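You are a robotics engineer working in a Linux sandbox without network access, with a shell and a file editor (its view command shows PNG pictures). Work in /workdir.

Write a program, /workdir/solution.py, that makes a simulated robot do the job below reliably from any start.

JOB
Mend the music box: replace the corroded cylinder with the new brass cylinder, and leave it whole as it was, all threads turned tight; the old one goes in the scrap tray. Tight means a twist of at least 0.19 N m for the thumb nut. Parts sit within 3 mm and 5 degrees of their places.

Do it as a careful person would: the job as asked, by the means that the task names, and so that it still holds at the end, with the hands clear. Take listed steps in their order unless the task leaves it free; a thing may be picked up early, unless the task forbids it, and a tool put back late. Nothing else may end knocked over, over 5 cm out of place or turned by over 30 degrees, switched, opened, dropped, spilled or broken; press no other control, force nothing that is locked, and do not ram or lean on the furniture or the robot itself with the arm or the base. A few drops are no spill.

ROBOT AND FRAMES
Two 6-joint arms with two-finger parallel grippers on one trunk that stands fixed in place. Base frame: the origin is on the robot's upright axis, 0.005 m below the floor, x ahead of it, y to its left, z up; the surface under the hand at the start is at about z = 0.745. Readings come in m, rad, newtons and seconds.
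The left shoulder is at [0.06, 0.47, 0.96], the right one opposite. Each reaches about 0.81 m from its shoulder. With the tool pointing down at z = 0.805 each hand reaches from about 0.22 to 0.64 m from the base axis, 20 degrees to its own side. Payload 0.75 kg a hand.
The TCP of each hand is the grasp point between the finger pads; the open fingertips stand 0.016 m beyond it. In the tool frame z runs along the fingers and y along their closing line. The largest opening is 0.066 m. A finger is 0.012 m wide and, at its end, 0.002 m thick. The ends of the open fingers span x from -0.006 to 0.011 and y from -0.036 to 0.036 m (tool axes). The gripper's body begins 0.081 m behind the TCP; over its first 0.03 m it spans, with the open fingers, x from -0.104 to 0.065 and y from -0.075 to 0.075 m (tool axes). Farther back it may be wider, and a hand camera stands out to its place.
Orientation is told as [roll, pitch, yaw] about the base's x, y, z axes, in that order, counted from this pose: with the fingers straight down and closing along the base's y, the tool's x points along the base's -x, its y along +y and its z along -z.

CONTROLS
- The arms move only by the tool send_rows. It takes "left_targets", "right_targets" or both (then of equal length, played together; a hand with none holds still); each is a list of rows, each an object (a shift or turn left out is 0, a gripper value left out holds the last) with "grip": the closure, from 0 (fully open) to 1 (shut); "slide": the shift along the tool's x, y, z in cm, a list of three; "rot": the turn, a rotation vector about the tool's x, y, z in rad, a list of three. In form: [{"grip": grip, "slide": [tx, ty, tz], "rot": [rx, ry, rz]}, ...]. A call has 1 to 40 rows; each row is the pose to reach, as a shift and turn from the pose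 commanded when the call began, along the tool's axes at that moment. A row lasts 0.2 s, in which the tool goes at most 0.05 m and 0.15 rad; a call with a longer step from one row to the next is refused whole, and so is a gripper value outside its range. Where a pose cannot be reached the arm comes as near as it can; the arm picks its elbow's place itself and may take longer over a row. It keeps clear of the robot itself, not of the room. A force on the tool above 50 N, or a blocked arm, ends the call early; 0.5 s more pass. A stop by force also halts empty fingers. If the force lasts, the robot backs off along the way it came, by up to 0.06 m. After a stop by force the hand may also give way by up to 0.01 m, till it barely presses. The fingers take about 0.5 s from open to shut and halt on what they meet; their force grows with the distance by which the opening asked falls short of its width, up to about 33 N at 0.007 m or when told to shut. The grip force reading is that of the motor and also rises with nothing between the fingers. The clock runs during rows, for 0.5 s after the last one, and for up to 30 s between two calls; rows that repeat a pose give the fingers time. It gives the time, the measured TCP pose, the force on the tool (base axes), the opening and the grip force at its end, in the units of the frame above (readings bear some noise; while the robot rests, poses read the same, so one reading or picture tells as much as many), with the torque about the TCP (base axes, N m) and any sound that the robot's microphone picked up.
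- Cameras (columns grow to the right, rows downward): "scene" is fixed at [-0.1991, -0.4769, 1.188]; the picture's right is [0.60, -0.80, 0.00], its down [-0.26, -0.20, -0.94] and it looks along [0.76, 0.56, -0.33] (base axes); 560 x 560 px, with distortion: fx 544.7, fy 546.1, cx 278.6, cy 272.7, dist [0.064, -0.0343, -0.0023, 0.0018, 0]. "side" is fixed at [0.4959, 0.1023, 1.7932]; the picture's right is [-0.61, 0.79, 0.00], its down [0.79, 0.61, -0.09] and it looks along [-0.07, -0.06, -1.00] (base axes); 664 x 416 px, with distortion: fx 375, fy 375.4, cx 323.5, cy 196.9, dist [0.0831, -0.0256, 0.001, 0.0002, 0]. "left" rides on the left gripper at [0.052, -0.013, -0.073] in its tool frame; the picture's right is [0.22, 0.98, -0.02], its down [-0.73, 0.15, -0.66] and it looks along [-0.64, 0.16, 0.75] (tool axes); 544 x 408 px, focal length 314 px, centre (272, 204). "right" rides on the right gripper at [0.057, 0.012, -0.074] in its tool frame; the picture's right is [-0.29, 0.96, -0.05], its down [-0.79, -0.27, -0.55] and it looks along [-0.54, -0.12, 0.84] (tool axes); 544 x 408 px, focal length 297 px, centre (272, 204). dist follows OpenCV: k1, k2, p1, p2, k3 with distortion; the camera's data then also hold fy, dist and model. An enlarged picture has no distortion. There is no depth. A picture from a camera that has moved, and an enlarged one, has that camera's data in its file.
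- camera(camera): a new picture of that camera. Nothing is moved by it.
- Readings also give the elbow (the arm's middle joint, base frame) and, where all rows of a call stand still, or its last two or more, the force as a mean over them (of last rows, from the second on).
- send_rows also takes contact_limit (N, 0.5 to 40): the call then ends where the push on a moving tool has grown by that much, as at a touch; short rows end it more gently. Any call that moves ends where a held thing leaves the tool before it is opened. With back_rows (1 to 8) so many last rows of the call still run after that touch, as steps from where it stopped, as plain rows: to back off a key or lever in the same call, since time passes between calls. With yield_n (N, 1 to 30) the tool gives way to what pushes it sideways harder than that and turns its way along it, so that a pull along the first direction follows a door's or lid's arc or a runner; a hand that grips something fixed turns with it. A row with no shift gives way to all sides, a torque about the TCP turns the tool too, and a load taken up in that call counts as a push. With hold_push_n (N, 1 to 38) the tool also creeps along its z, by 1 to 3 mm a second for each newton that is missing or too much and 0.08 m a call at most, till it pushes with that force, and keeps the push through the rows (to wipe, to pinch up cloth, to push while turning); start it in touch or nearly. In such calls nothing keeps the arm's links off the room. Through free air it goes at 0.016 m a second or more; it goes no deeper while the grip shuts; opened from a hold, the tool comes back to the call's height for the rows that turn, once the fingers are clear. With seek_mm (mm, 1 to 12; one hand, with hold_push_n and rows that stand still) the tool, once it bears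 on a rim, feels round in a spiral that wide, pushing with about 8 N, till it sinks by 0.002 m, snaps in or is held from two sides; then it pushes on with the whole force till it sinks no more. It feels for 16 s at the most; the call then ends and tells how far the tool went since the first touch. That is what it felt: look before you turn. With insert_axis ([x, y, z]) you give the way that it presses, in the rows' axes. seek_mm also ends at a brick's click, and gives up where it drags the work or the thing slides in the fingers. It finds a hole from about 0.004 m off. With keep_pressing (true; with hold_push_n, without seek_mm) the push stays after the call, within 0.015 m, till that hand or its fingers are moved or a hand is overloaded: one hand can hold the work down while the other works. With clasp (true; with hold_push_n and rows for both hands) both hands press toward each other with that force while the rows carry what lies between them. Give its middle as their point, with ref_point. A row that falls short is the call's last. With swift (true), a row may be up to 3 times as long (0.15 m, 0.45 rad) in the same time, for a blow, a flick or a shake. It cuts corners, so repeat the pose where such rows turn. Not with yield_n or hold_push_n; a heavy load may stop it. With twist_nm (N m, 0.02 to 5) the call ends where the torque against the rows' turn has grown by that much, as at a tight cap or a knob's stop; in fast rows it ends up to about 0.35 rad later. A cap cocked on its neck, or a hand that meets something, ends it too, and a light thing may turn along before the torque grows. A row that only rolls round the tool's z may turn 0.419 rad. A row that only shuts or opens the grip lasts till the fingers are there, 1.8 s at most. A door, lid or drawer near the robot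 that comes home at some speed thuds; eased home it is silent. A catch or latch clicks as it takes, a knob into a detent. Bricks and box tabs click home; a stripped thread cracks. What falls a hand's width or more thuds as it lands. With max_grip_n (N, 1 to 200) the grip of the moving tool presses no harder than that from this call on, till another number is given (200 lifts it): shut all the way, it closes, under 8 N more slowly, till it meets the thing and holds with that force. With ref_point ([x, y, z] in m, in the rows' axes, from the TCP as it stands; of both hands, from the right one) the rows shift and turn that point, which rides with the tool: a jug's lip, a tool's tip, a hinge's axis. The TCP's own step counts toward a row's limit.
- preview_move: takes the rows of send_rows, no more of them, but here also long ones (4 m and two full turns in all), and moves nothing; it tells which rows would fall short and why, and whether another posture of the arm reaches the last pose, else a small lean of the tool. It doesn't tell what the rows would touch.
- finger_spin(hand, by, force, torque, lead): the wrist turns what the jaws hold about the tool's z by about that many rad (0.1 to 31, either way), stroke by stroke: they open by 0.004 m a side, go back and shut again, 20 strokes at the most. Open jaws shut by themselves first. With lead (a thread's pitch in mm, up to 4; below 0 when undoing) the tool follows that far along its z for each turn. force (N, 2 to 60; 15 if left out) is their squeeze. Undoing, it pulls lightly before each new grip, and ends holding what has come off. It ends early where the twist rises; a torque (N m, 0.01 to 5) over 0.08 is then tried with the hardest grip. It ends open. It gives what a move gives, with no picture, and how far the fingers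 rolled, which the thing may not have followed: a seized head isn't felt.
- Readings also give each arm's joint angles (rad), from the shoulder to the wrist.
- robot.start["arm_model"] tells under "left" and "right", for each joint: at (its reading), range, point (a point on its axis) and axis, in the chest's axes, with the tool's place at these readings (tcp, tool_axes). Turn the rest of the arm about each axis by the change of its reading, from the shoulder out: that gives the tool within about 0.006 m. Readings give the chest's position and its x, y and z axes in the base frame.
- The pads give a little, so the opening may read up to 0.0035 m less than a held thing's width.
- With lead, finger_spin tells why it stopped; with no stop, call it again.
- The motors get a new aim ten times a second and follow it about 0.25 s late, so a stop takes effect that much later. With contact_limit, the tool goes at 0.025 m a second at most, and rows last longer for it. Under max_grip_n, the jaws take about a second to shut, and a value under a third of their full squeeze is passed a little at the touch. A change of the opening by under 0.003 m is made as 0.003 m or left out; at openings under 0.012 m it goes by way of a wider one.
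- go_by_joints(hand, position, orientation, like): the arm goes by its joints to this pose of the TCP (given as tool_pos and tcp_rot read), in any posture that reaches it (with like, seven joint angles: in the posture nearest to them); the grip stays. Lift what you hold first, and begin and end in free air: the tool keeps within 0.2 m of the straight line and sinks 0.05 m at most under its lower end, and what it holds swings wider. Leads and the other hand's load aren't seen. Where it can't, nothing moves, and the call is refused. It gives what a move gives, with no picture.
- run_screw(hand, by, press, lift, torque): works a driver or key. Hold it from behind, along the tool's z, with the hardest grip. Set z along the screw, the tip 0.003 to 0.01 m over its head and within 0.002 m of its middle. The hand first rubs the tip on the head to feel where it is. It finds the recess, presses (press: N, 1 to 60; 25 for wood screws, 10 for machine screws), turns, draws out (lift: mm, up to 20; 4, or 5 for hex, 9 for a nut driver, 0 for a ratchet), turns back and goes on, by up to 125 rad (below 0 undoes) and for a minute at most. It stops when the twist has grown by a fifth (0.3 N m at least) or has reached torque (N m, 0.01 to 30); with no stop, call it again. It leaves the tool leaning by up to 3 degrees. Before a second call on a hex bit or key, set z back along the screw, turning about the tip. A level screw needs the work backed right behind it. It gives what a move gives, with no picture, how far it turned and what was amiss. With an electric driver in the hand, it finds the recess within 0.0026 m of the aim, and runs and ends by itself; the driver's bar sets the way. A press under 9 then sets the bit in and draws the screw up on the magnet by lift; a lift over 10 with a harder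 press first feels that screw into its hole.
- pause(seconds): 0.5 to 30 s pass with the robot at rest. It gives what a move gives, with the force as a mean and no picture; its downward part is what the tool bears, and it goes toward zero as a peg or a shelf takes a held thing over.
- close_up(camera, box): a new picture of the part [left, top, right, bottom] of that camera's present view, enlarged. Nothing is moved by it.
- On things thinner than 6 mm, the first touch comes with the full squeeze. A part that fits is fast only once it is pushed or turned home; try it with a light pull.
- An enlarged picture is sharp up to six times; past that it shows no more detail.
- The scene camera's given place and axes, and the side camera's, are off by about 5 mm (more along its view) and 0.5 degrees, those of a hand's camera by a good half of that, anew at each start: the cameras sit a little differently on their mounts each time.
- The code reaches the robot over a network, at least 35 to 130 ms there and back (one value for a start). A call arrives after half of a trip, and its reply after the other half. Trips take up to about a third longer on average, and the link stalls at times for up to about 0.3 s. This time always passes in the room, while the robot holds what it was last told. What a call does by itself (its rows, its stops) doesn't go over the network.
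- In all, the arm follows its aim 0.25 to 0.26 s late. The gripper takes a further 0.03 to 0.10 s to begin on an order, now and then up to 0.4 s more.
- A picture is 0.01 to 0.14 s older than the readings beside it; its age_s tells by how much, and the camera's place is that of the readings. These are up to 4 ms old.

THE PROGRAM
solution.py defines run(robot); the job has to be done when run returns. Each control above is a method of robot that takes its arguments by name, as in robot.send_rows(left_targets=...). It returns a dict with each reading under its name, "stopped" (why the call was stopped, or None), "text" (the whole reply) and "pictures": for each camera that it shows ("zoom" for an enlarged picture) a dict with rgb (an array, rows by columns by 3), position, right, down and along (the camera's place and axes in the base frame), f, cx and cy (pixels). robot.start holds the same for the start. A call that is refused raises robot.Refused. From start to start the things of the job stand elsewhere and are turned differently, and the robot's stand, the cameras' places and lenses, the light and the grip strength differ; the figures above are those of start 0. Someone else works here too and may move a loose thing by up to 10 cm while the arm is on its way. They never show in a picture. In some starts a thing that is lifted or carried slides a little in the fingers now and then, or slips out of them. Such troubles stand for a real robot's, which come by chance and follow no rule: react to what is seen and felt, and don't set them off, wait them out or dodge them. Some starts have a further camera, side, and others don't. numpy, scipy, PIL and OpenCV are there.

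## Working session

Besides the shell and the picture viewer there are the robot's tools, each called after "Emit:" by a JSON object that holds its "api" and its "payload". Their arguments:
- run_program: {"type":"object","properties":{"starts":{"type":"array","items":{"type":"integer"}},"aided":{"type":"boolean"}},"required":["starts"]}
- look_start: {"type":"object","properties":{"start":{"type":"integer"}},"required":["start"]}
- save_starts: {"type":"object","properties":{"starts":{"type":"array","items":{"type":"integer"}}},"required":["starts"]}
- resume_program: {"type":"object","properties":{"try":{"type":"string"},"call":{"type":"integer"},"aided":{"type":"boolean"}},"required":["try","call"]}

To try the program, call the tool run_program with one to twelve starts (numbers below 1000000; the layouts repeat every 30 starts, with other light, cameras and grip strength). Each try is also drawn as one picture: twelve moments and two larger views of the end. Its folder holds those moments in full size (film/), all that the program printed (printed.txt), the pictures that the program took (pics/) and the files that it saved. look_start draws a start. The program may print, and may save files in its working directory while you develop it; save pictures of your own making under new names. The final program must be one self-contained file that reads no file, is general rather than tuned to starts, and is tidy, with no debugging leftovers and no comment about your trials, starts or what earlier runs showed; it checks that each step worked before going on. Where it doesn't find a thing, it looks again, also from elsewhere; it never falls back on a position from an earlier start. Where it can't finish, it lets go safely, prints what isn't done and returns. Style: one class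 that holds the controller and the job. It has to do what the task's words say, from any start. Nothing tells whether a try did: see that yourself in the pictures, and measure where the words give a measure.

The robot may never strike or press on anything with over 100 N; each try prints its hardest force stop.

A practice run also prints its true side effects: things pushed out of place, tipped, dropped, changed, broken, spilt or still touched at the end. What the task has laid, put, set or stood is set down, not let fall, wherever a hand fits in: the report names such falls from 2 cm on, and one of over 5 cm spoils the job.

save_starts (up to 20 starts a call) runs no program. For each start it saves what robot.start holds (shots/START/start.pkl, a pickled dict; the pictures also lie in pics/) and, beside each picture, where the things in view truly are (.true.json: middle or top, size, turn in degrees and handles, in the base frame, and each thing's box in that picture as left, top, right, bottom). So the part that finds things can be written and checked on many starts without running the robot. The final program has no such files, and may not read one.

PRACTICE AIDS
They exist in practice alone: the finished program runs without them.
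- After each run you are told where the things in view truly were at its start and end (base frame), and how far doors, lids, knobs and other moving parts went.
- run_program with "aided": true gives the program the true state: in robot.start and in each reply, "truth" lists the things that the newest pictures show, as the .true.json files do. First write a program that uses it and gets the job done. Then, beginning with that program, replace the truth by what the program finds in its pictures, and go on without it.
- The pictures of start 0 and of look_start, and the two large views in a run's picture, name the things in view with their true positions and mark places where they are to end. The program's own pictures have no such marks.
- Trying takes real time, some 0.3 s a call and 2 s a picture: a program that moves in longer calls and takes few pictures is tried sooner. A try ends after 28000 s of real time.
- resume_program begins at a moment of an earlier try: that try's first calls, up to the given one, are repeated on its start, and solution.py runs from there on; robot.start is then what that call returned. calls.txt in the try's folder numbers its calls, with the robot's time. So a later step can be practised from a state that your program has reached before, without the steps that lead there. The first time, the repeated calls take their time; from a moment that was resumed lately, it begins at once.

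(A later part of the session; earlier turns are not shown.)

View /workdir/v/a.png

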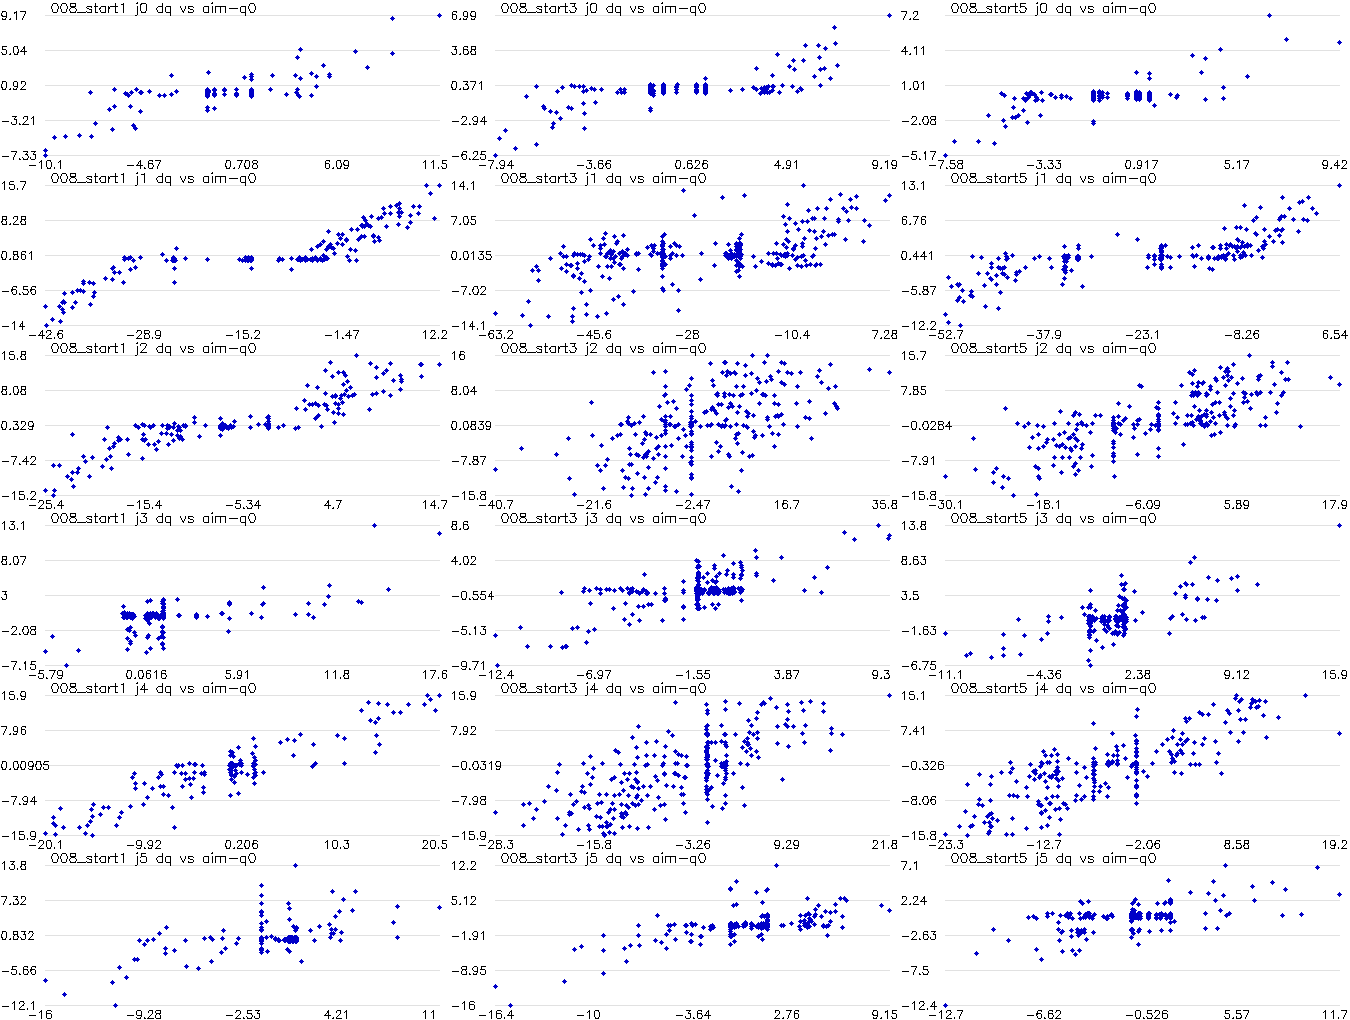

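```bash
cd /workdir && ls && cat mk.sh && cat devlog.py && wc -l src/*
```

```text
__pycache__
an1.py
an2.py
ba.py
cams.py
core.py
devlog.py
e1.py
e2.py
e3.py
e4.py
e5.py
f1.py
f2.pkl
f2.py
f3.pkl
f3.py
f4.pkl
f4.py
fb.pkl
fb.py
he.py
he2.py
kin.py
lay.py
lay2.py
ld.py
lib0.py
lib1.py
mk.sh
mod0.py
mont.py
pics
plot.py
reach.py
rect.py
runs
shots
solution.py
src
start0
t1.py
t2.py
t3.py
t4.py
t5.py
t6.py
t7.py
t8.py
t9.py
tbl.py
tc.py
tri.py
v
vis0.py
#!/bin/bash
# mk.sh [extra files]: build solution.py (dev build: with extras + devlog)
cd /workdir; cat src/[a-z]_*.py > core.py
if [ $# -gt 0 ]; then cat core.py "$@" > solution.py; else cp core.py solution.py; fi
python3 -m py_compile solution.py

import pickle as _pk, time as _tm, traceback as _tb
class _Rec:
    """development only: records every call"""
    def __init__(s, robot):
        s._r = robot; s.start = robot.start; s.Refused = robot.Refused
        s.log = [('start', {}, s._slim(robot.start), 0)]
    def _slim(s, r):
        d = {k: v for k, v in r.items() if k != 'pictures'}
        d['pictures'] = {c: {k: v for k, v in p.items() if k != 'rgb'} for c, p in r['pictures'].items()}
        return d
    def __getattr__(s, n):
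        def f(**kw):
            t = _tm.time()
            try:
                r = getattr(s._r, n)(**kw)
            except s.Refused as e:
                s.log.append((n, kw, {'refused': str(e), 'pictures': {}}, 0)); print('REFUSED', n, e); raise
            s.log.append((n, kw, s._slim(r), _tm.time() - t))
            return r
        return f
_run = run
def run(robot):
    rec = _Rec(robot); t = _tm.time(); c = _tm.process_time()
    import io, contextlib
    buf = io.StringIO()
    try:
        with contextlib.redirect_stdout(buf):
            _run(rec)
    except Exception:
        buf.write(_tb.format_exc()); print(_tb.format_exc()[-500:])
    finally:
        open('out.txt', 'w').write(buf.getvalue())
        print('\n'.join(l for l in buf.getvalue().split('\n') if l.startswith(('!', 'Not done', 'Trouble')))[-900:])
        _pk.dump(rec.log, open('log.pkl', 'wb'))
        print('real %.0f s, cpu %.0f s, calls %d' % (_tm.time() - t, _tm.process_time() - c, len(rec.log)))
  169 src/a_geom.py
  251 src/b_vision.py
  270 src/c_ctrl.py
  690 total
```

```bash
cd /workdir && cat src/a_geom.py
```

```text
"""Mend the music box: swap its corroded cylinder for the brass one.

The hand cameras do the measuring.  Each is first calibrated on its own fingers.  Solid
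models of the things are then laid over the pictures, by colour to find them and by their
edges to place them, and every sight of the box refines a model of the arms' own errors.
"""
from types import SimpleNamespace

import cv2
import numpy as np
from numpy.linalg import inv, norm
from scipy.spatial import ConvexHull
from scipy.spatial.transform import Rotation

X, Y, Z = np.eye(3)
MM = 0.001


# ---------------------------------------------------------------- poses and kinematics

def turn(vector):
    return cv2.Rodrigues(np.asarray(vector, float))[0]


def rotvec(rotation):
    return Rotation.from_matrix(rotation).as_rotvec()


def pose(rotation=np.eye(3), place=(0, 0, 0)):
    matrix = np.eye(4)
    matrix[:3, :3], matrix[:3, 3] = rotation, place
    return matrix


def shift(vector):
    return pose(place=vector)


def swing(vector, pivot):
    """The turn by a rotation vector about a point."""
    rotation = turn(vector)
    return pose(rotation, pivot - rotation @ pivot)


def apply(matrix, points):
    return np.asarray(points) @ matrix[:3, :3].T + matrix[:3, 3]


def gap(start, end):
    """Shift and rotation vector that lead from one pose to another, in their common axes."""
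    return np.r_[end[:3, 3] - start[:3, 3], rotvec(end[:3, :3] @ start[:3, :3].T)]


def moved(start, step):
    return pose(turn(step[3:]) @ start[:3, :3], start[:3, 3] + step[:3])


def heading(vector):
    return np.arctan2(vector[1], vector[0])


def wrap(angle, period=2 * np.pi):
    return (angle + period / 2) % period - period / 2


def forward(arm, angles):
    """Tool pose and Jacobian at these joint angles."""
    chain, axes, points = np.eye(4), [], []
    for axis, point, angle in zip(arm.axes, arm.points, angles - arm.zero):
        axes.append(chain[:3, :3] @ axis)
        points.append(apply(chain, point))
        chain = chain @ swing(axis * angle, point)
    tool = chain @ arm.tool
    return tool, np.c_[np.cross(axes, tool[:3, 3] - points), axes].T


def inverse(arm, goal):
    """Joint angles for a tool pose, with the elbow up and the wrist not flipped."""
    wrist = goal[:3, 3] - arm.hand_length * goal[:3, 2]
    waist = arm.zero[0] + arm.axes[0, 2] * wrap(heading(wrist - arm.shoulder)
                                                - heading(arm.points[4] - arm.shoulder))
    angles = np.array([waist, 0.5, 1.2, 0, 0, 0])
    for _ in range(20):
        tool, jacobian = forward(arm, angles)
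        back = -arm.hand_length * tool[:3, 2]
        error = wrist - tool[:3, 3] - back
        if norm(error) < 1e-5:
            break
        slope = jacobian[:3, :3] + np.cross(jacobian[3:, :3].T, back).T
        angles[:3] += np.clip(np.linalg.solve(slope, error), -0.5, 0.5)
        angles[2] = max(angles[2], 0.1)
    along, (roll_axis, pitch_axis) = goal[:3, 2], jacobian[3:, 3:5].T
    bend = np.cross(pitch_axis, tool[:3, 2])
    angles[3] = np.arctan2(along @ np.cross(roll_axis, bend), along @ bend)
    angles[4] = np.arccos(np.clip(along @ tool[:3, 2], -1, 1))
    tool, jacobian = forward(arm, angles)
    angles[5] = gap(tool, goal)[3:] @ jacobian[3:, 5]
    return angles


def levers(arm, angles):
    """How far the hand rises for each radian of each joint: the lever of its weight there."""
    tool, jacobian = forward(arm, angles)
    return jacobian[2] + np.cross(jacobian[3:].T, -arm.hand_length / 2 * tool[:3, 2])[:, 2]


def joint_errors(arm, angles, flaws):
    """How far the joints stand from their readings: six offsets and three sags under weight."""
    return flaws[:6] - levers(arm, angles) * [0, flaws[6], flaws[7], flaws[8], flaws[8], 0]


# ---------------------------------------------------------------- the things, in mm at nominal size

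TABLE, WALNUT, BRASS, STEEL, VERDIGRIS, BLACK, BEECH, GREY = range(8)
COLOURS = [(93, 76, 58), (75, 52, 34), (108, 82, 28), (101, 99, 92),
           (80, 109, 81), (42, 41, 38), (120, 90, 56), (72, 70, 66)]


def block(x0, x1, y0, y1, z0, z1, material):
    """A solid is its middle, its half sizes, a flag for each round axis, and its material."""
    low, high = np.array([x0, y0, z0]), np.array([x1, y1, z1])
    return [*(low + high) / 2, *abs(high - low) / 2, 0, 0, 0, material]


def drum(x, y, radius, z0, z1, material):
    return [x, y, (z0 + z1) / 2, radius, radius, (z1 - z0) / 2, 1, 1, 0, material]


def cylinder(material):
    return [[0, 0, 0, half, radius, radius, 0, 1, 1, material]
            for half, radius in ((60, 15), (64, 6), (78, 3))]


def sized(solids, scale, place=(0, 0, 0)):
    """The solids in metres, at this scale, with their origin at a place given in nominal mm."""
    solids = np.array(solids, float)
    solids[:, :3] += place
    solids[:, :6] *= scale * MM
    return solids


SIDES = (-1, 1)
BOX = [block(-119.5, 119.5, -69, 69, 0, 5, WALNUT), block(-115, 115, -64.6, 64.6, 5, 38.5, WALNUT),
       block(-105.4, 105.4, -56.4, 56.4, 38.5, 43.6, BRASS),
       block(-36.2, 36.2, -52.3, -36.3, 43.6, 58, BRASS), block(-36.2, 36.2, -52.3, -15.4, 58, 59.5, STEEL),
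       drum(-86, -37.1, 15.9, 43.6, 55.2, BRASS), drum(-86, -37.1, 4.9, 55.2, 59.8, BRASS),
       drum(88, -38, 11.7, 47, 50.5, BRASS), drum(88, -38, 2, 50.5, 57.6, STEEL),
       *(drum(x, -43.9, 2.8, 59.5, 59.8, BLACK) for x in (-26, 0, 26)),
       *(block(s * 65.3, s * 76.8, y0, y1, 43.6, top, BRASS) for s in SIDES
         for y0, y1, top in ((-13, -3.7, 70.8), (-3.7, 3.7, 64), (3.7, 43, 70.8))),
       *(drum(s * 71, 27, 2.5, 70.8, 89.8, STEEL) for s in SIDES)]
BRIDGE = [block(-82, 82, 35.2, 48, 0, 3.6, STEEL), block(-19.3, 19.3, 37, 45.9, 3.6, 19, BLACK),
          *(block(s * 65.3, s * 82, -10.8, 35.2, 0, 3.6, STEEL) for s in SIDES)]
NUT = [drum(0, 0, 6.8, 0, 8, BRASS), drum(0, 0, 12.7, 8, 20, BRASS), drum(0, 0, 2.9, 19, 20.1, WALNUT)]
HOLDER = [block(-90, 90, -40, 40, 0, 10, BEECH),
          *(block(s * 65.5, s * 76.5, y0, y1, 10, top, BEECH) for s in SIDES
            for y0, y1, top in ((-15.5, -3.8, 39), (-3.8, 3.8, 31), (3.8, 15.5, 39)))]
CYLINDER_SEAT, BRIDGE_SEAT, HOLDER_SEAT = (0, 0, 67), (0, 0, 70.8), (0, 0, 34)
NUT_SEATS = [(s * 71, 27, 74.8) for s in SIDES]

# One finger in the tool's axes, with the jaws shut: its straight edges and two convex pieces.
FINGER_EDGES = MM * np.array([
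    [(8.6, 1.6, 15.5), (18.7, 24.8, -36)], [(8.6, -0.1, 15.5), (-1.35, -0.1, 15.6)],
    [(-1.35, -0.1, 15.6), (-19.5, 5.0, -36)], [(8.6, -0.1, 15.5), (18.4, 5.4, -36)],
    [(2.35, 1.7, -2.1), (9.6, 5.8, -40)], [(2.35, 1.7, -2.1), (-11.15, 5.4, -40)]])
KNUCKLE = [(19.1, 26, -38), (18.8, 5.6, -38), (-20.3, 26, -38), (-20.3, 5.2, -38)]
FINGER_HULLS = [ConvexHull(MM * np.array(KNUCKLE + rest)).equations for rest in (
    [(8.6, 0, 15.5), (-1.4, 0, 15.5), (8.6, 1.6, 15.5), (-1.4, 1.6, 15.5)],
    [(33, 6, -48), (33, 32, -48), (33, 8, -66), (33, 35, -66), (-30, 8, -70), (-30, 35, -70)])]
```

```bash
cd /workdir && cat src/b_vision.py
```

```text
def spaced(length):
    """Evenly spread shares from -1 to 1, about every 2.5 mm of this length."""
    count = max(1, round(length / (2.5 * MM)))
    return (2 * np.arange(count)[:, None] + 1) / count - 1


def edge_points(solids, eye):
    """Points and tangents on the solids' edges and on their outlines as seen from the eye."""
    points, tangents = [], []
    for middle, half, curved in zip(solids[:, :3], solids[:, 3:6], solids[:, 6:9]):
        for index in np.flatnonzero(curved == 0):
            axis, u, v = np.roll(np.eye(3), -index, 0)
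            lines = (u + v, u - v, v - u, -u - v)
            if curved.any():
                angle = np.pi * spaced(2 * np.pi * (half @ u + 2 * MM))
                for side in SIDES:
                    points.append(middle + half * (side * axis + np.cos(angle) * u + np.sin(angle) * v))
                    tangents.append(np.cos(angle) * v - np.sin(angle) * u)
                out = (eye - middle) / half * curved
                lines = [(out + side * np.sqrt(out @ out - 1) * np.cross(axis, out)) / (out @ out)
                         for side in SIDES if out @ out > 1]
            share = spaced(2 * half[index])
            for line in lines:
                points.append(middle + half * (line + share * axis))
                tangents.append(axis + 0 * share)
    return np.concatenate(points), np.concatenate(tangents)


def cast(solids, eye, rays, grow=0.0):
    """For each ray: how many of its lengths away it meets a solid, which material, which face."""
    half, curved = np.maximum(solids[:, 3:6] + grow, 1e-5), solids[:, 6:9]
    origin, way = (eye - solids[:, :3]) / half, rays[:, None] / half + 1e-12
    a = (way * way * curved).sum(2) + 1e-18
    b = (way * (origin * curved)).sum(2)
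    square = b * b - a * ((origin * origin * curved).sum(1) - 1)
    root = np.sqrt(np.maximum(square, 0))
    entries = np.dstack([(-np.sign(way) - origin) / way, (-b - root) / a])
    near = entries.max(2)
    far = np.minimum(((np.sign(way) - origin) / way).min(2), (root - b) / a)
    near[(square < 0) | (near > far) | (near < 0)] = np.inf
    first = np.arange(len(rays)), near.argmin(1)
    met = np.isfinite(near[first])
    return (near[first], np.where(met, solids[first[1], 9], TABLE).astype(int),
            np.where(met, entries[first].argmax(1), -1))


# ---------------------------------------------------------------- pictures

def tones(rgb):
    """Log brightness, red against green and yellow against blue: their steps ignore the light."""
    mix = np.float32([[1 / 3, 1, 0.5], [1 / 3, -1, 0.5], [1 / 3, 0, -1]])
    return np.log(np.asarray(rgb, np.float32) + 10) @ mix


TONES = tones(COLOURS)


def camera_pose(picture):
    axes = np.array([picture["right"], picture["down"], picture["along"]]).T
    return pose(Rotation.from_matrix(axes).as_matrix(), picture["position"])


def make_view(picture, mount, opening):
    """A hand camera's picture.  Its blockers are (solids, pose) pairs that may hide what is sought."""
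    image = tones(cv2.GaussianBlur(np.asarray(picture["rgb"], np.float32), (0, 0), 0.8))
    return SimpleNamespace(image=image, size=np.array(image.shape[1::-1]), focal=picture["f"],
                           centre=np.array([picture["cx"], picture["cy"]]) - 0.5,
                           mount=mount, opening=opening, blockers=[])


def project(view, points):
    return points[..., :2] / np.maximum(points[..., 2:], 1e-3) * view.focal + view.centre


def rays_at(view, pixels):
    return np.concatenate([(pixels - view.centre) / view.focal, np.ones_like(pixels[..., :1])], -1)


def sample(image, pixels):
    return cv2.remap(image, pixels.astype(np.float32), None, cv2.INTER_LINEAR,
                     borderMode=cv2.BORDER_REPLICATE)


def in_sight(view, points, margin=0.7 * MM):
    """Which points (camera axes) are in the picture and hidden by neither finger nor blocker."""
    pixels = project(view, points)
    seen = (points[:, 2] > 0.01) & (pixels > 3).all(1) & (pixels < view.size - 4).all(1)
    for side in SIDES:
        eye = view.mount[:3, 3] * [1, side, 1] - Y * view.opening / 2
        rays = points @ view.mount[:3, :3].T * [1, side, 1]
        for hull in FINGER_HULLS:
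            slope = rays @ hull[:, :3].T + 1e-15
            at = (margin - hull[:, 3] - hull[:, :3] @ eye) / slope
            seen &= np.where(slope < 0, at, 0).max(1, initial=0) > np.where(slope > 0, at, 1).min(1, initial=1)
    for solids, place in view.blockers:
        seen &= cast(solids, inv(place)[:3, 3], points @ place[:3, :3], margin)[0] > 1
    return seen


def across(view, place, points, tangents):
    """Pixels of edge points, the edges' normals there, and how many pixels each stands for."""
    pixels = project(view, apply(place, points))
    along = project(view, apply(place, points + 2.5 * MM * tangents)) - pixels
    length = norm(along, axis=1) + 1e-9
    return pixels, along[:, ::-1] * [1, -1] / length[:, None], length


def visible_edges(view, place, solids):
    """Edge points that the view shows: points, normals, expected steps in tone, weights."""
    eye = inv(place)[:3, 3]
    points, tangents = edge_points(solids, eye)
    seen = np.flatnonzero(in_sight(view, apply(place, points)))
    seen = seen[cast(solids, eye, points[seen] - eye, -0.05 * MM)[0] > 0.999]
    pixels, normals, length = across(view, place, points[seen], tangents[seen])
    depth, material, face = zip(*(cast(solids, eye, rays_at(view, pixels + 0.7 * side * normals) @ place[:3, :3])
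                                  for side in SIDES))
    jump = abs(np.minimum(depth[0], 9) - np.minimum(depth[1], 9)) > 4 * MM
    weight = np.max([1.0 * (material[0] != material[1]), 0.7 * jump, 0.25 * (face[0] != face[1])], 0)
    keep = weight > 0
    return (points[seen][keep], normals[keep], (TONES[material[1]] - TONES[material[0]])[keep],
            (weight * np.minimum(length / 4, 1))[keep])


def finger_edges(view, place, lines):
    """The same for the fingers' own edges."""
    ways = lines[:, 1] - lines[:, 0]
    shares = np.linspace(0.12, 0.9, 14)[:, None, None]
    points = (lines[:, 0] + shares * ways).reshape(-1, 3) + Y * view.opening / 2
    tangents = np.tile(ways, (len(shares), 1))
    points, tangents = np.r_[points, points * [1, -1, 1]], np.r_[tangents, tangents * [1, -1, 1]]
    pixels, normals, _ = across(view, place, points, tangents)
    keep = ((pixels > 5) & (pixels < view.size - 5)).all(1)
    return points[keep], normals[keep], 0 * points[keep], np.ones(keep.sum())


def edge_candidates(view, pixels, normals, steps, radius):
    """The three likeliest edges along each normal: their offsets and how much to believe them."""
    offsets = np.arange(-radius - 2, radius + 3)
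    line = pixels[:, None] + offsets[:, None] * normals[:, None]
    aside = normals[:, None, ::-1] * [1, -1]
    profile = sum(sample(view.image, line + by * aside) for by in (-1.5, 0, 1.5)) / 3
    slope = np.sqrt((profile[:, 2:] - profile[:, :-2]) ** 2 @ [1, 1, 0.6])
    before, here, after = slope[:, :-2], slope[:, 1:-1], slope[:, 2:]
    expected = norm(steps[:, 1:], axis=1, keepdims=True)
    found = np.einsum("nkc,nc->nk", (profile[:, 4:] - profile[:, :-4])[..., 1:], steps[:, 1:])
    trust = np.minimum(expected / 0.4, 1)
    hue = 0.6 * (1 - trust) + trust * np.clip(0.15 + 2.5 * found / (expected ** 2 + 1e-6), 0.05, 1)
    belief = here ** 2 / (here ** 2 + 0.06 ** 2) * ((here >= before) & (here > after)) * hue
    peaks = offsets[2:-2] + (before - after) / 2 / np.minimum(before - 2 * here + after, -1e-6)
    best = np.argsort(-belief, 1)[:, :3]
    return np.take_along_axis(peaks, best, 1), np.take_along_axis(belief, best, 1)


def align(views, model, guess, doubt, radii=(12, 7, 5, 4), edges=visible_edges):
    """Lay a model's edges on those of pictures from one camera place.

    doubt is how far the guess may be off: three shifts and three turns in the model's axes.
    Gives the model's pose in the camera's axes and the share of its edges that were met.
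    """
    place, stiffness = guess, np.diag(10 / np.square(doubt))
    for radius in radii:
        found = []
        for view in views:
            points, normals, steps, weights = edges(view, place, model)
            if len(points):
                spots = apply(place, points)
                found.append((points, normals, weights, spots[:, :2] / spots[:, 2:], 0 * weights + view.focal,
                              *edge_candidates(view, project(view, spots), normals, steps, radius)))
        if sum(len(each[0]) for each in found) < 15:
            return guess, 0.0
        points, normals, weights, start, focal, offsets, beliefs = map(np.concatenate, zip(*found))
        for blur in np.geomspace(radius / 2, radius / 5, 4):
            spots = apply(place, points)
            flat = spots[:, :2] / spots[:, 2:]
            errors = offsets - (focal * ((flat - start) * normals).sum(1))[:, None]
            shares = beliefs * np.exp(-0.5 * np.minimum((errors / blur) ** 2, 50))
            total = shares.sum(1)
            met, error = weights * total / (total + 0.25), (shares * errors).sum(1) / (total + 1e-30)
            slope = np.c_[normals, -(normals * flat).sum(1)] * (focal / spots[:, 2])[:, None] @ place[:3, :3]
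            slope = np.c_[slope, np.cross(points, slope)] / blur
            strayed = gap(np.eye(4), inv(guess) @ place)
            step = np.linalg.solve(slope.T * met @ slope + stiffness,
                                   slope.T @ (met * error / blur) - stiffness @ strayed)
            place = place @ pose(turn(step[3:]), step[:3])
    return place, met.sum() / weights.sum()


def calibrate_mount(views, mount):
    """The camera's true place on the hand, from pictures of the fingers at several openings."""
    place, score = inv(mount), 0
    grid = MM * np.stack(np.meshgrid(range(-11, 12), range(-11, 12), range(-20, 21, 2)), -1).reshape(-1, 3)
    for view in views:
        soft = cv2.GaussianBlur(view.image, (0, 0), 2)
        points, normals, _, _ = finger_edges(view, place, FINGER_EDGES)
        pixels = project(view, apply(place, points) + grid[:, None])
        step = norm(sample(soft, pixels + 2 * normals) - sample(soft, pixels - 2 * normals), axis=2)
        score = score + (step / (step + 0.15)).mean(1)
    place, quality = align(views, FINGER_EDGES, shift(grid[score.argmax()]) @ place,
                           [0.02] * 3 + [0.005] * 3, (7, 5, 3, 3), finger_edges)
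    return inv(place), quality


def colour_map(view, blur=2):
    """The softened tones, with a fourth layer that is 0 where fingers or blockers cover them."""
    grid = np.stack(np.meshgrid(*(np.arange(0, count, 4) + 1.5 for count in view.size)), -1)
    clear = in_sight(view, rays_at(view, grid.reshape(-1, 2)), 1.5 * MM).reshape(grid.shape[:2])
    return np.dstack([cv2.GaussianBlur(view.image, (0, 0), blur),
                      cv2.resize(clear.astype(np.float32), tuple(view.size))])


def colour_patch(solids, place, count=400, margin=0.015):
    """Points spread over a thing and the ground round it as the camera sees them, and their tones."""
    eye = inv(place)[:3, 3]
    low, high = (solids[:, :3] - solids[:, 3:6]).min(0), (solids[:, :3] + solids[:, 3:6]).max(0)
    spread = (np.arange(count)[:, None] * [0.8191725, 0.6710436, 0.5497005] + 0.5) % 1
    rays = (low + high) / 2 + (spread - 0.5) * ((high - low) * [1, 1, 0.6] + 2 * margin) - eye
    depth, material, _ = cast(solids, eye, rays)
    return eye + rays * np.where(np.isfinite(depth), depth, 1)[:, None], TONES[material]


def likeness(view, colours, patch, places):
    """How well the picture's colours agree with a patch at each of many poses: 1 at best."""
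    points, expected = patch
    spots = np.float32(points) @ np.float32(places[:, :3, :3]).transpose(0, 2, 1) + np.float32(places[:, None, :3, 3])
    seen = sample(colours, project(view, spots))
    clear, gain = seen[..., 3], np.float32([0.25, 1.3, 1])
    a, b, count = seen[..., :3] * gain * seen[..., 3:], expected * gain, clear.sum(1) + 1e-3
    sum_a, sum_b = a.sum(1), clear @ b
    shared = np.einsum("knc,nc->k", a, b) - (sum_a * sum_b).sum(1) / count
    spread = (np.einsum("knc,knc->k", a, seen[..., :3] * gain) + clear @ (b * b).sum(1)
              - (sum_a ** 2 + sum_b ** 2).sum(1) / count)
    return 2 * shared / (spread + 0.2 * b.var(0).sum() * len(b))


def drift(view, colours, solids, place, doubt):
    """Let a pose wander to where the colours agree best."""
    chance, doubt = np.random.default_rng(0), np.array(doubt, float)
    for round_ in range(8):
        if round_ % 3 == 0:
            patch = colour_patch(solids, place)
        steps = chance.normal(size=(300, 6)) * doubt
        steps[0] = 0
        trials = np.tile(np.eye(4), (len(steps), 1, 1))
        trials[:, :3, :3], trials[:, :3, 3] = Rotation.from_rotvec(steps[:, 3:]).as_matrix(), steps[:, :3]
        scores = likeness(view, colours, patch, place @ trials)
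        step = steps[np.argsort(-scores)[:5]].mean(0)
        place = place @ pose(turn(step[3:]), step[:3])
        doubt *= [0.65] * 3 + [0.75] * 3
    return place, scores.max()
```

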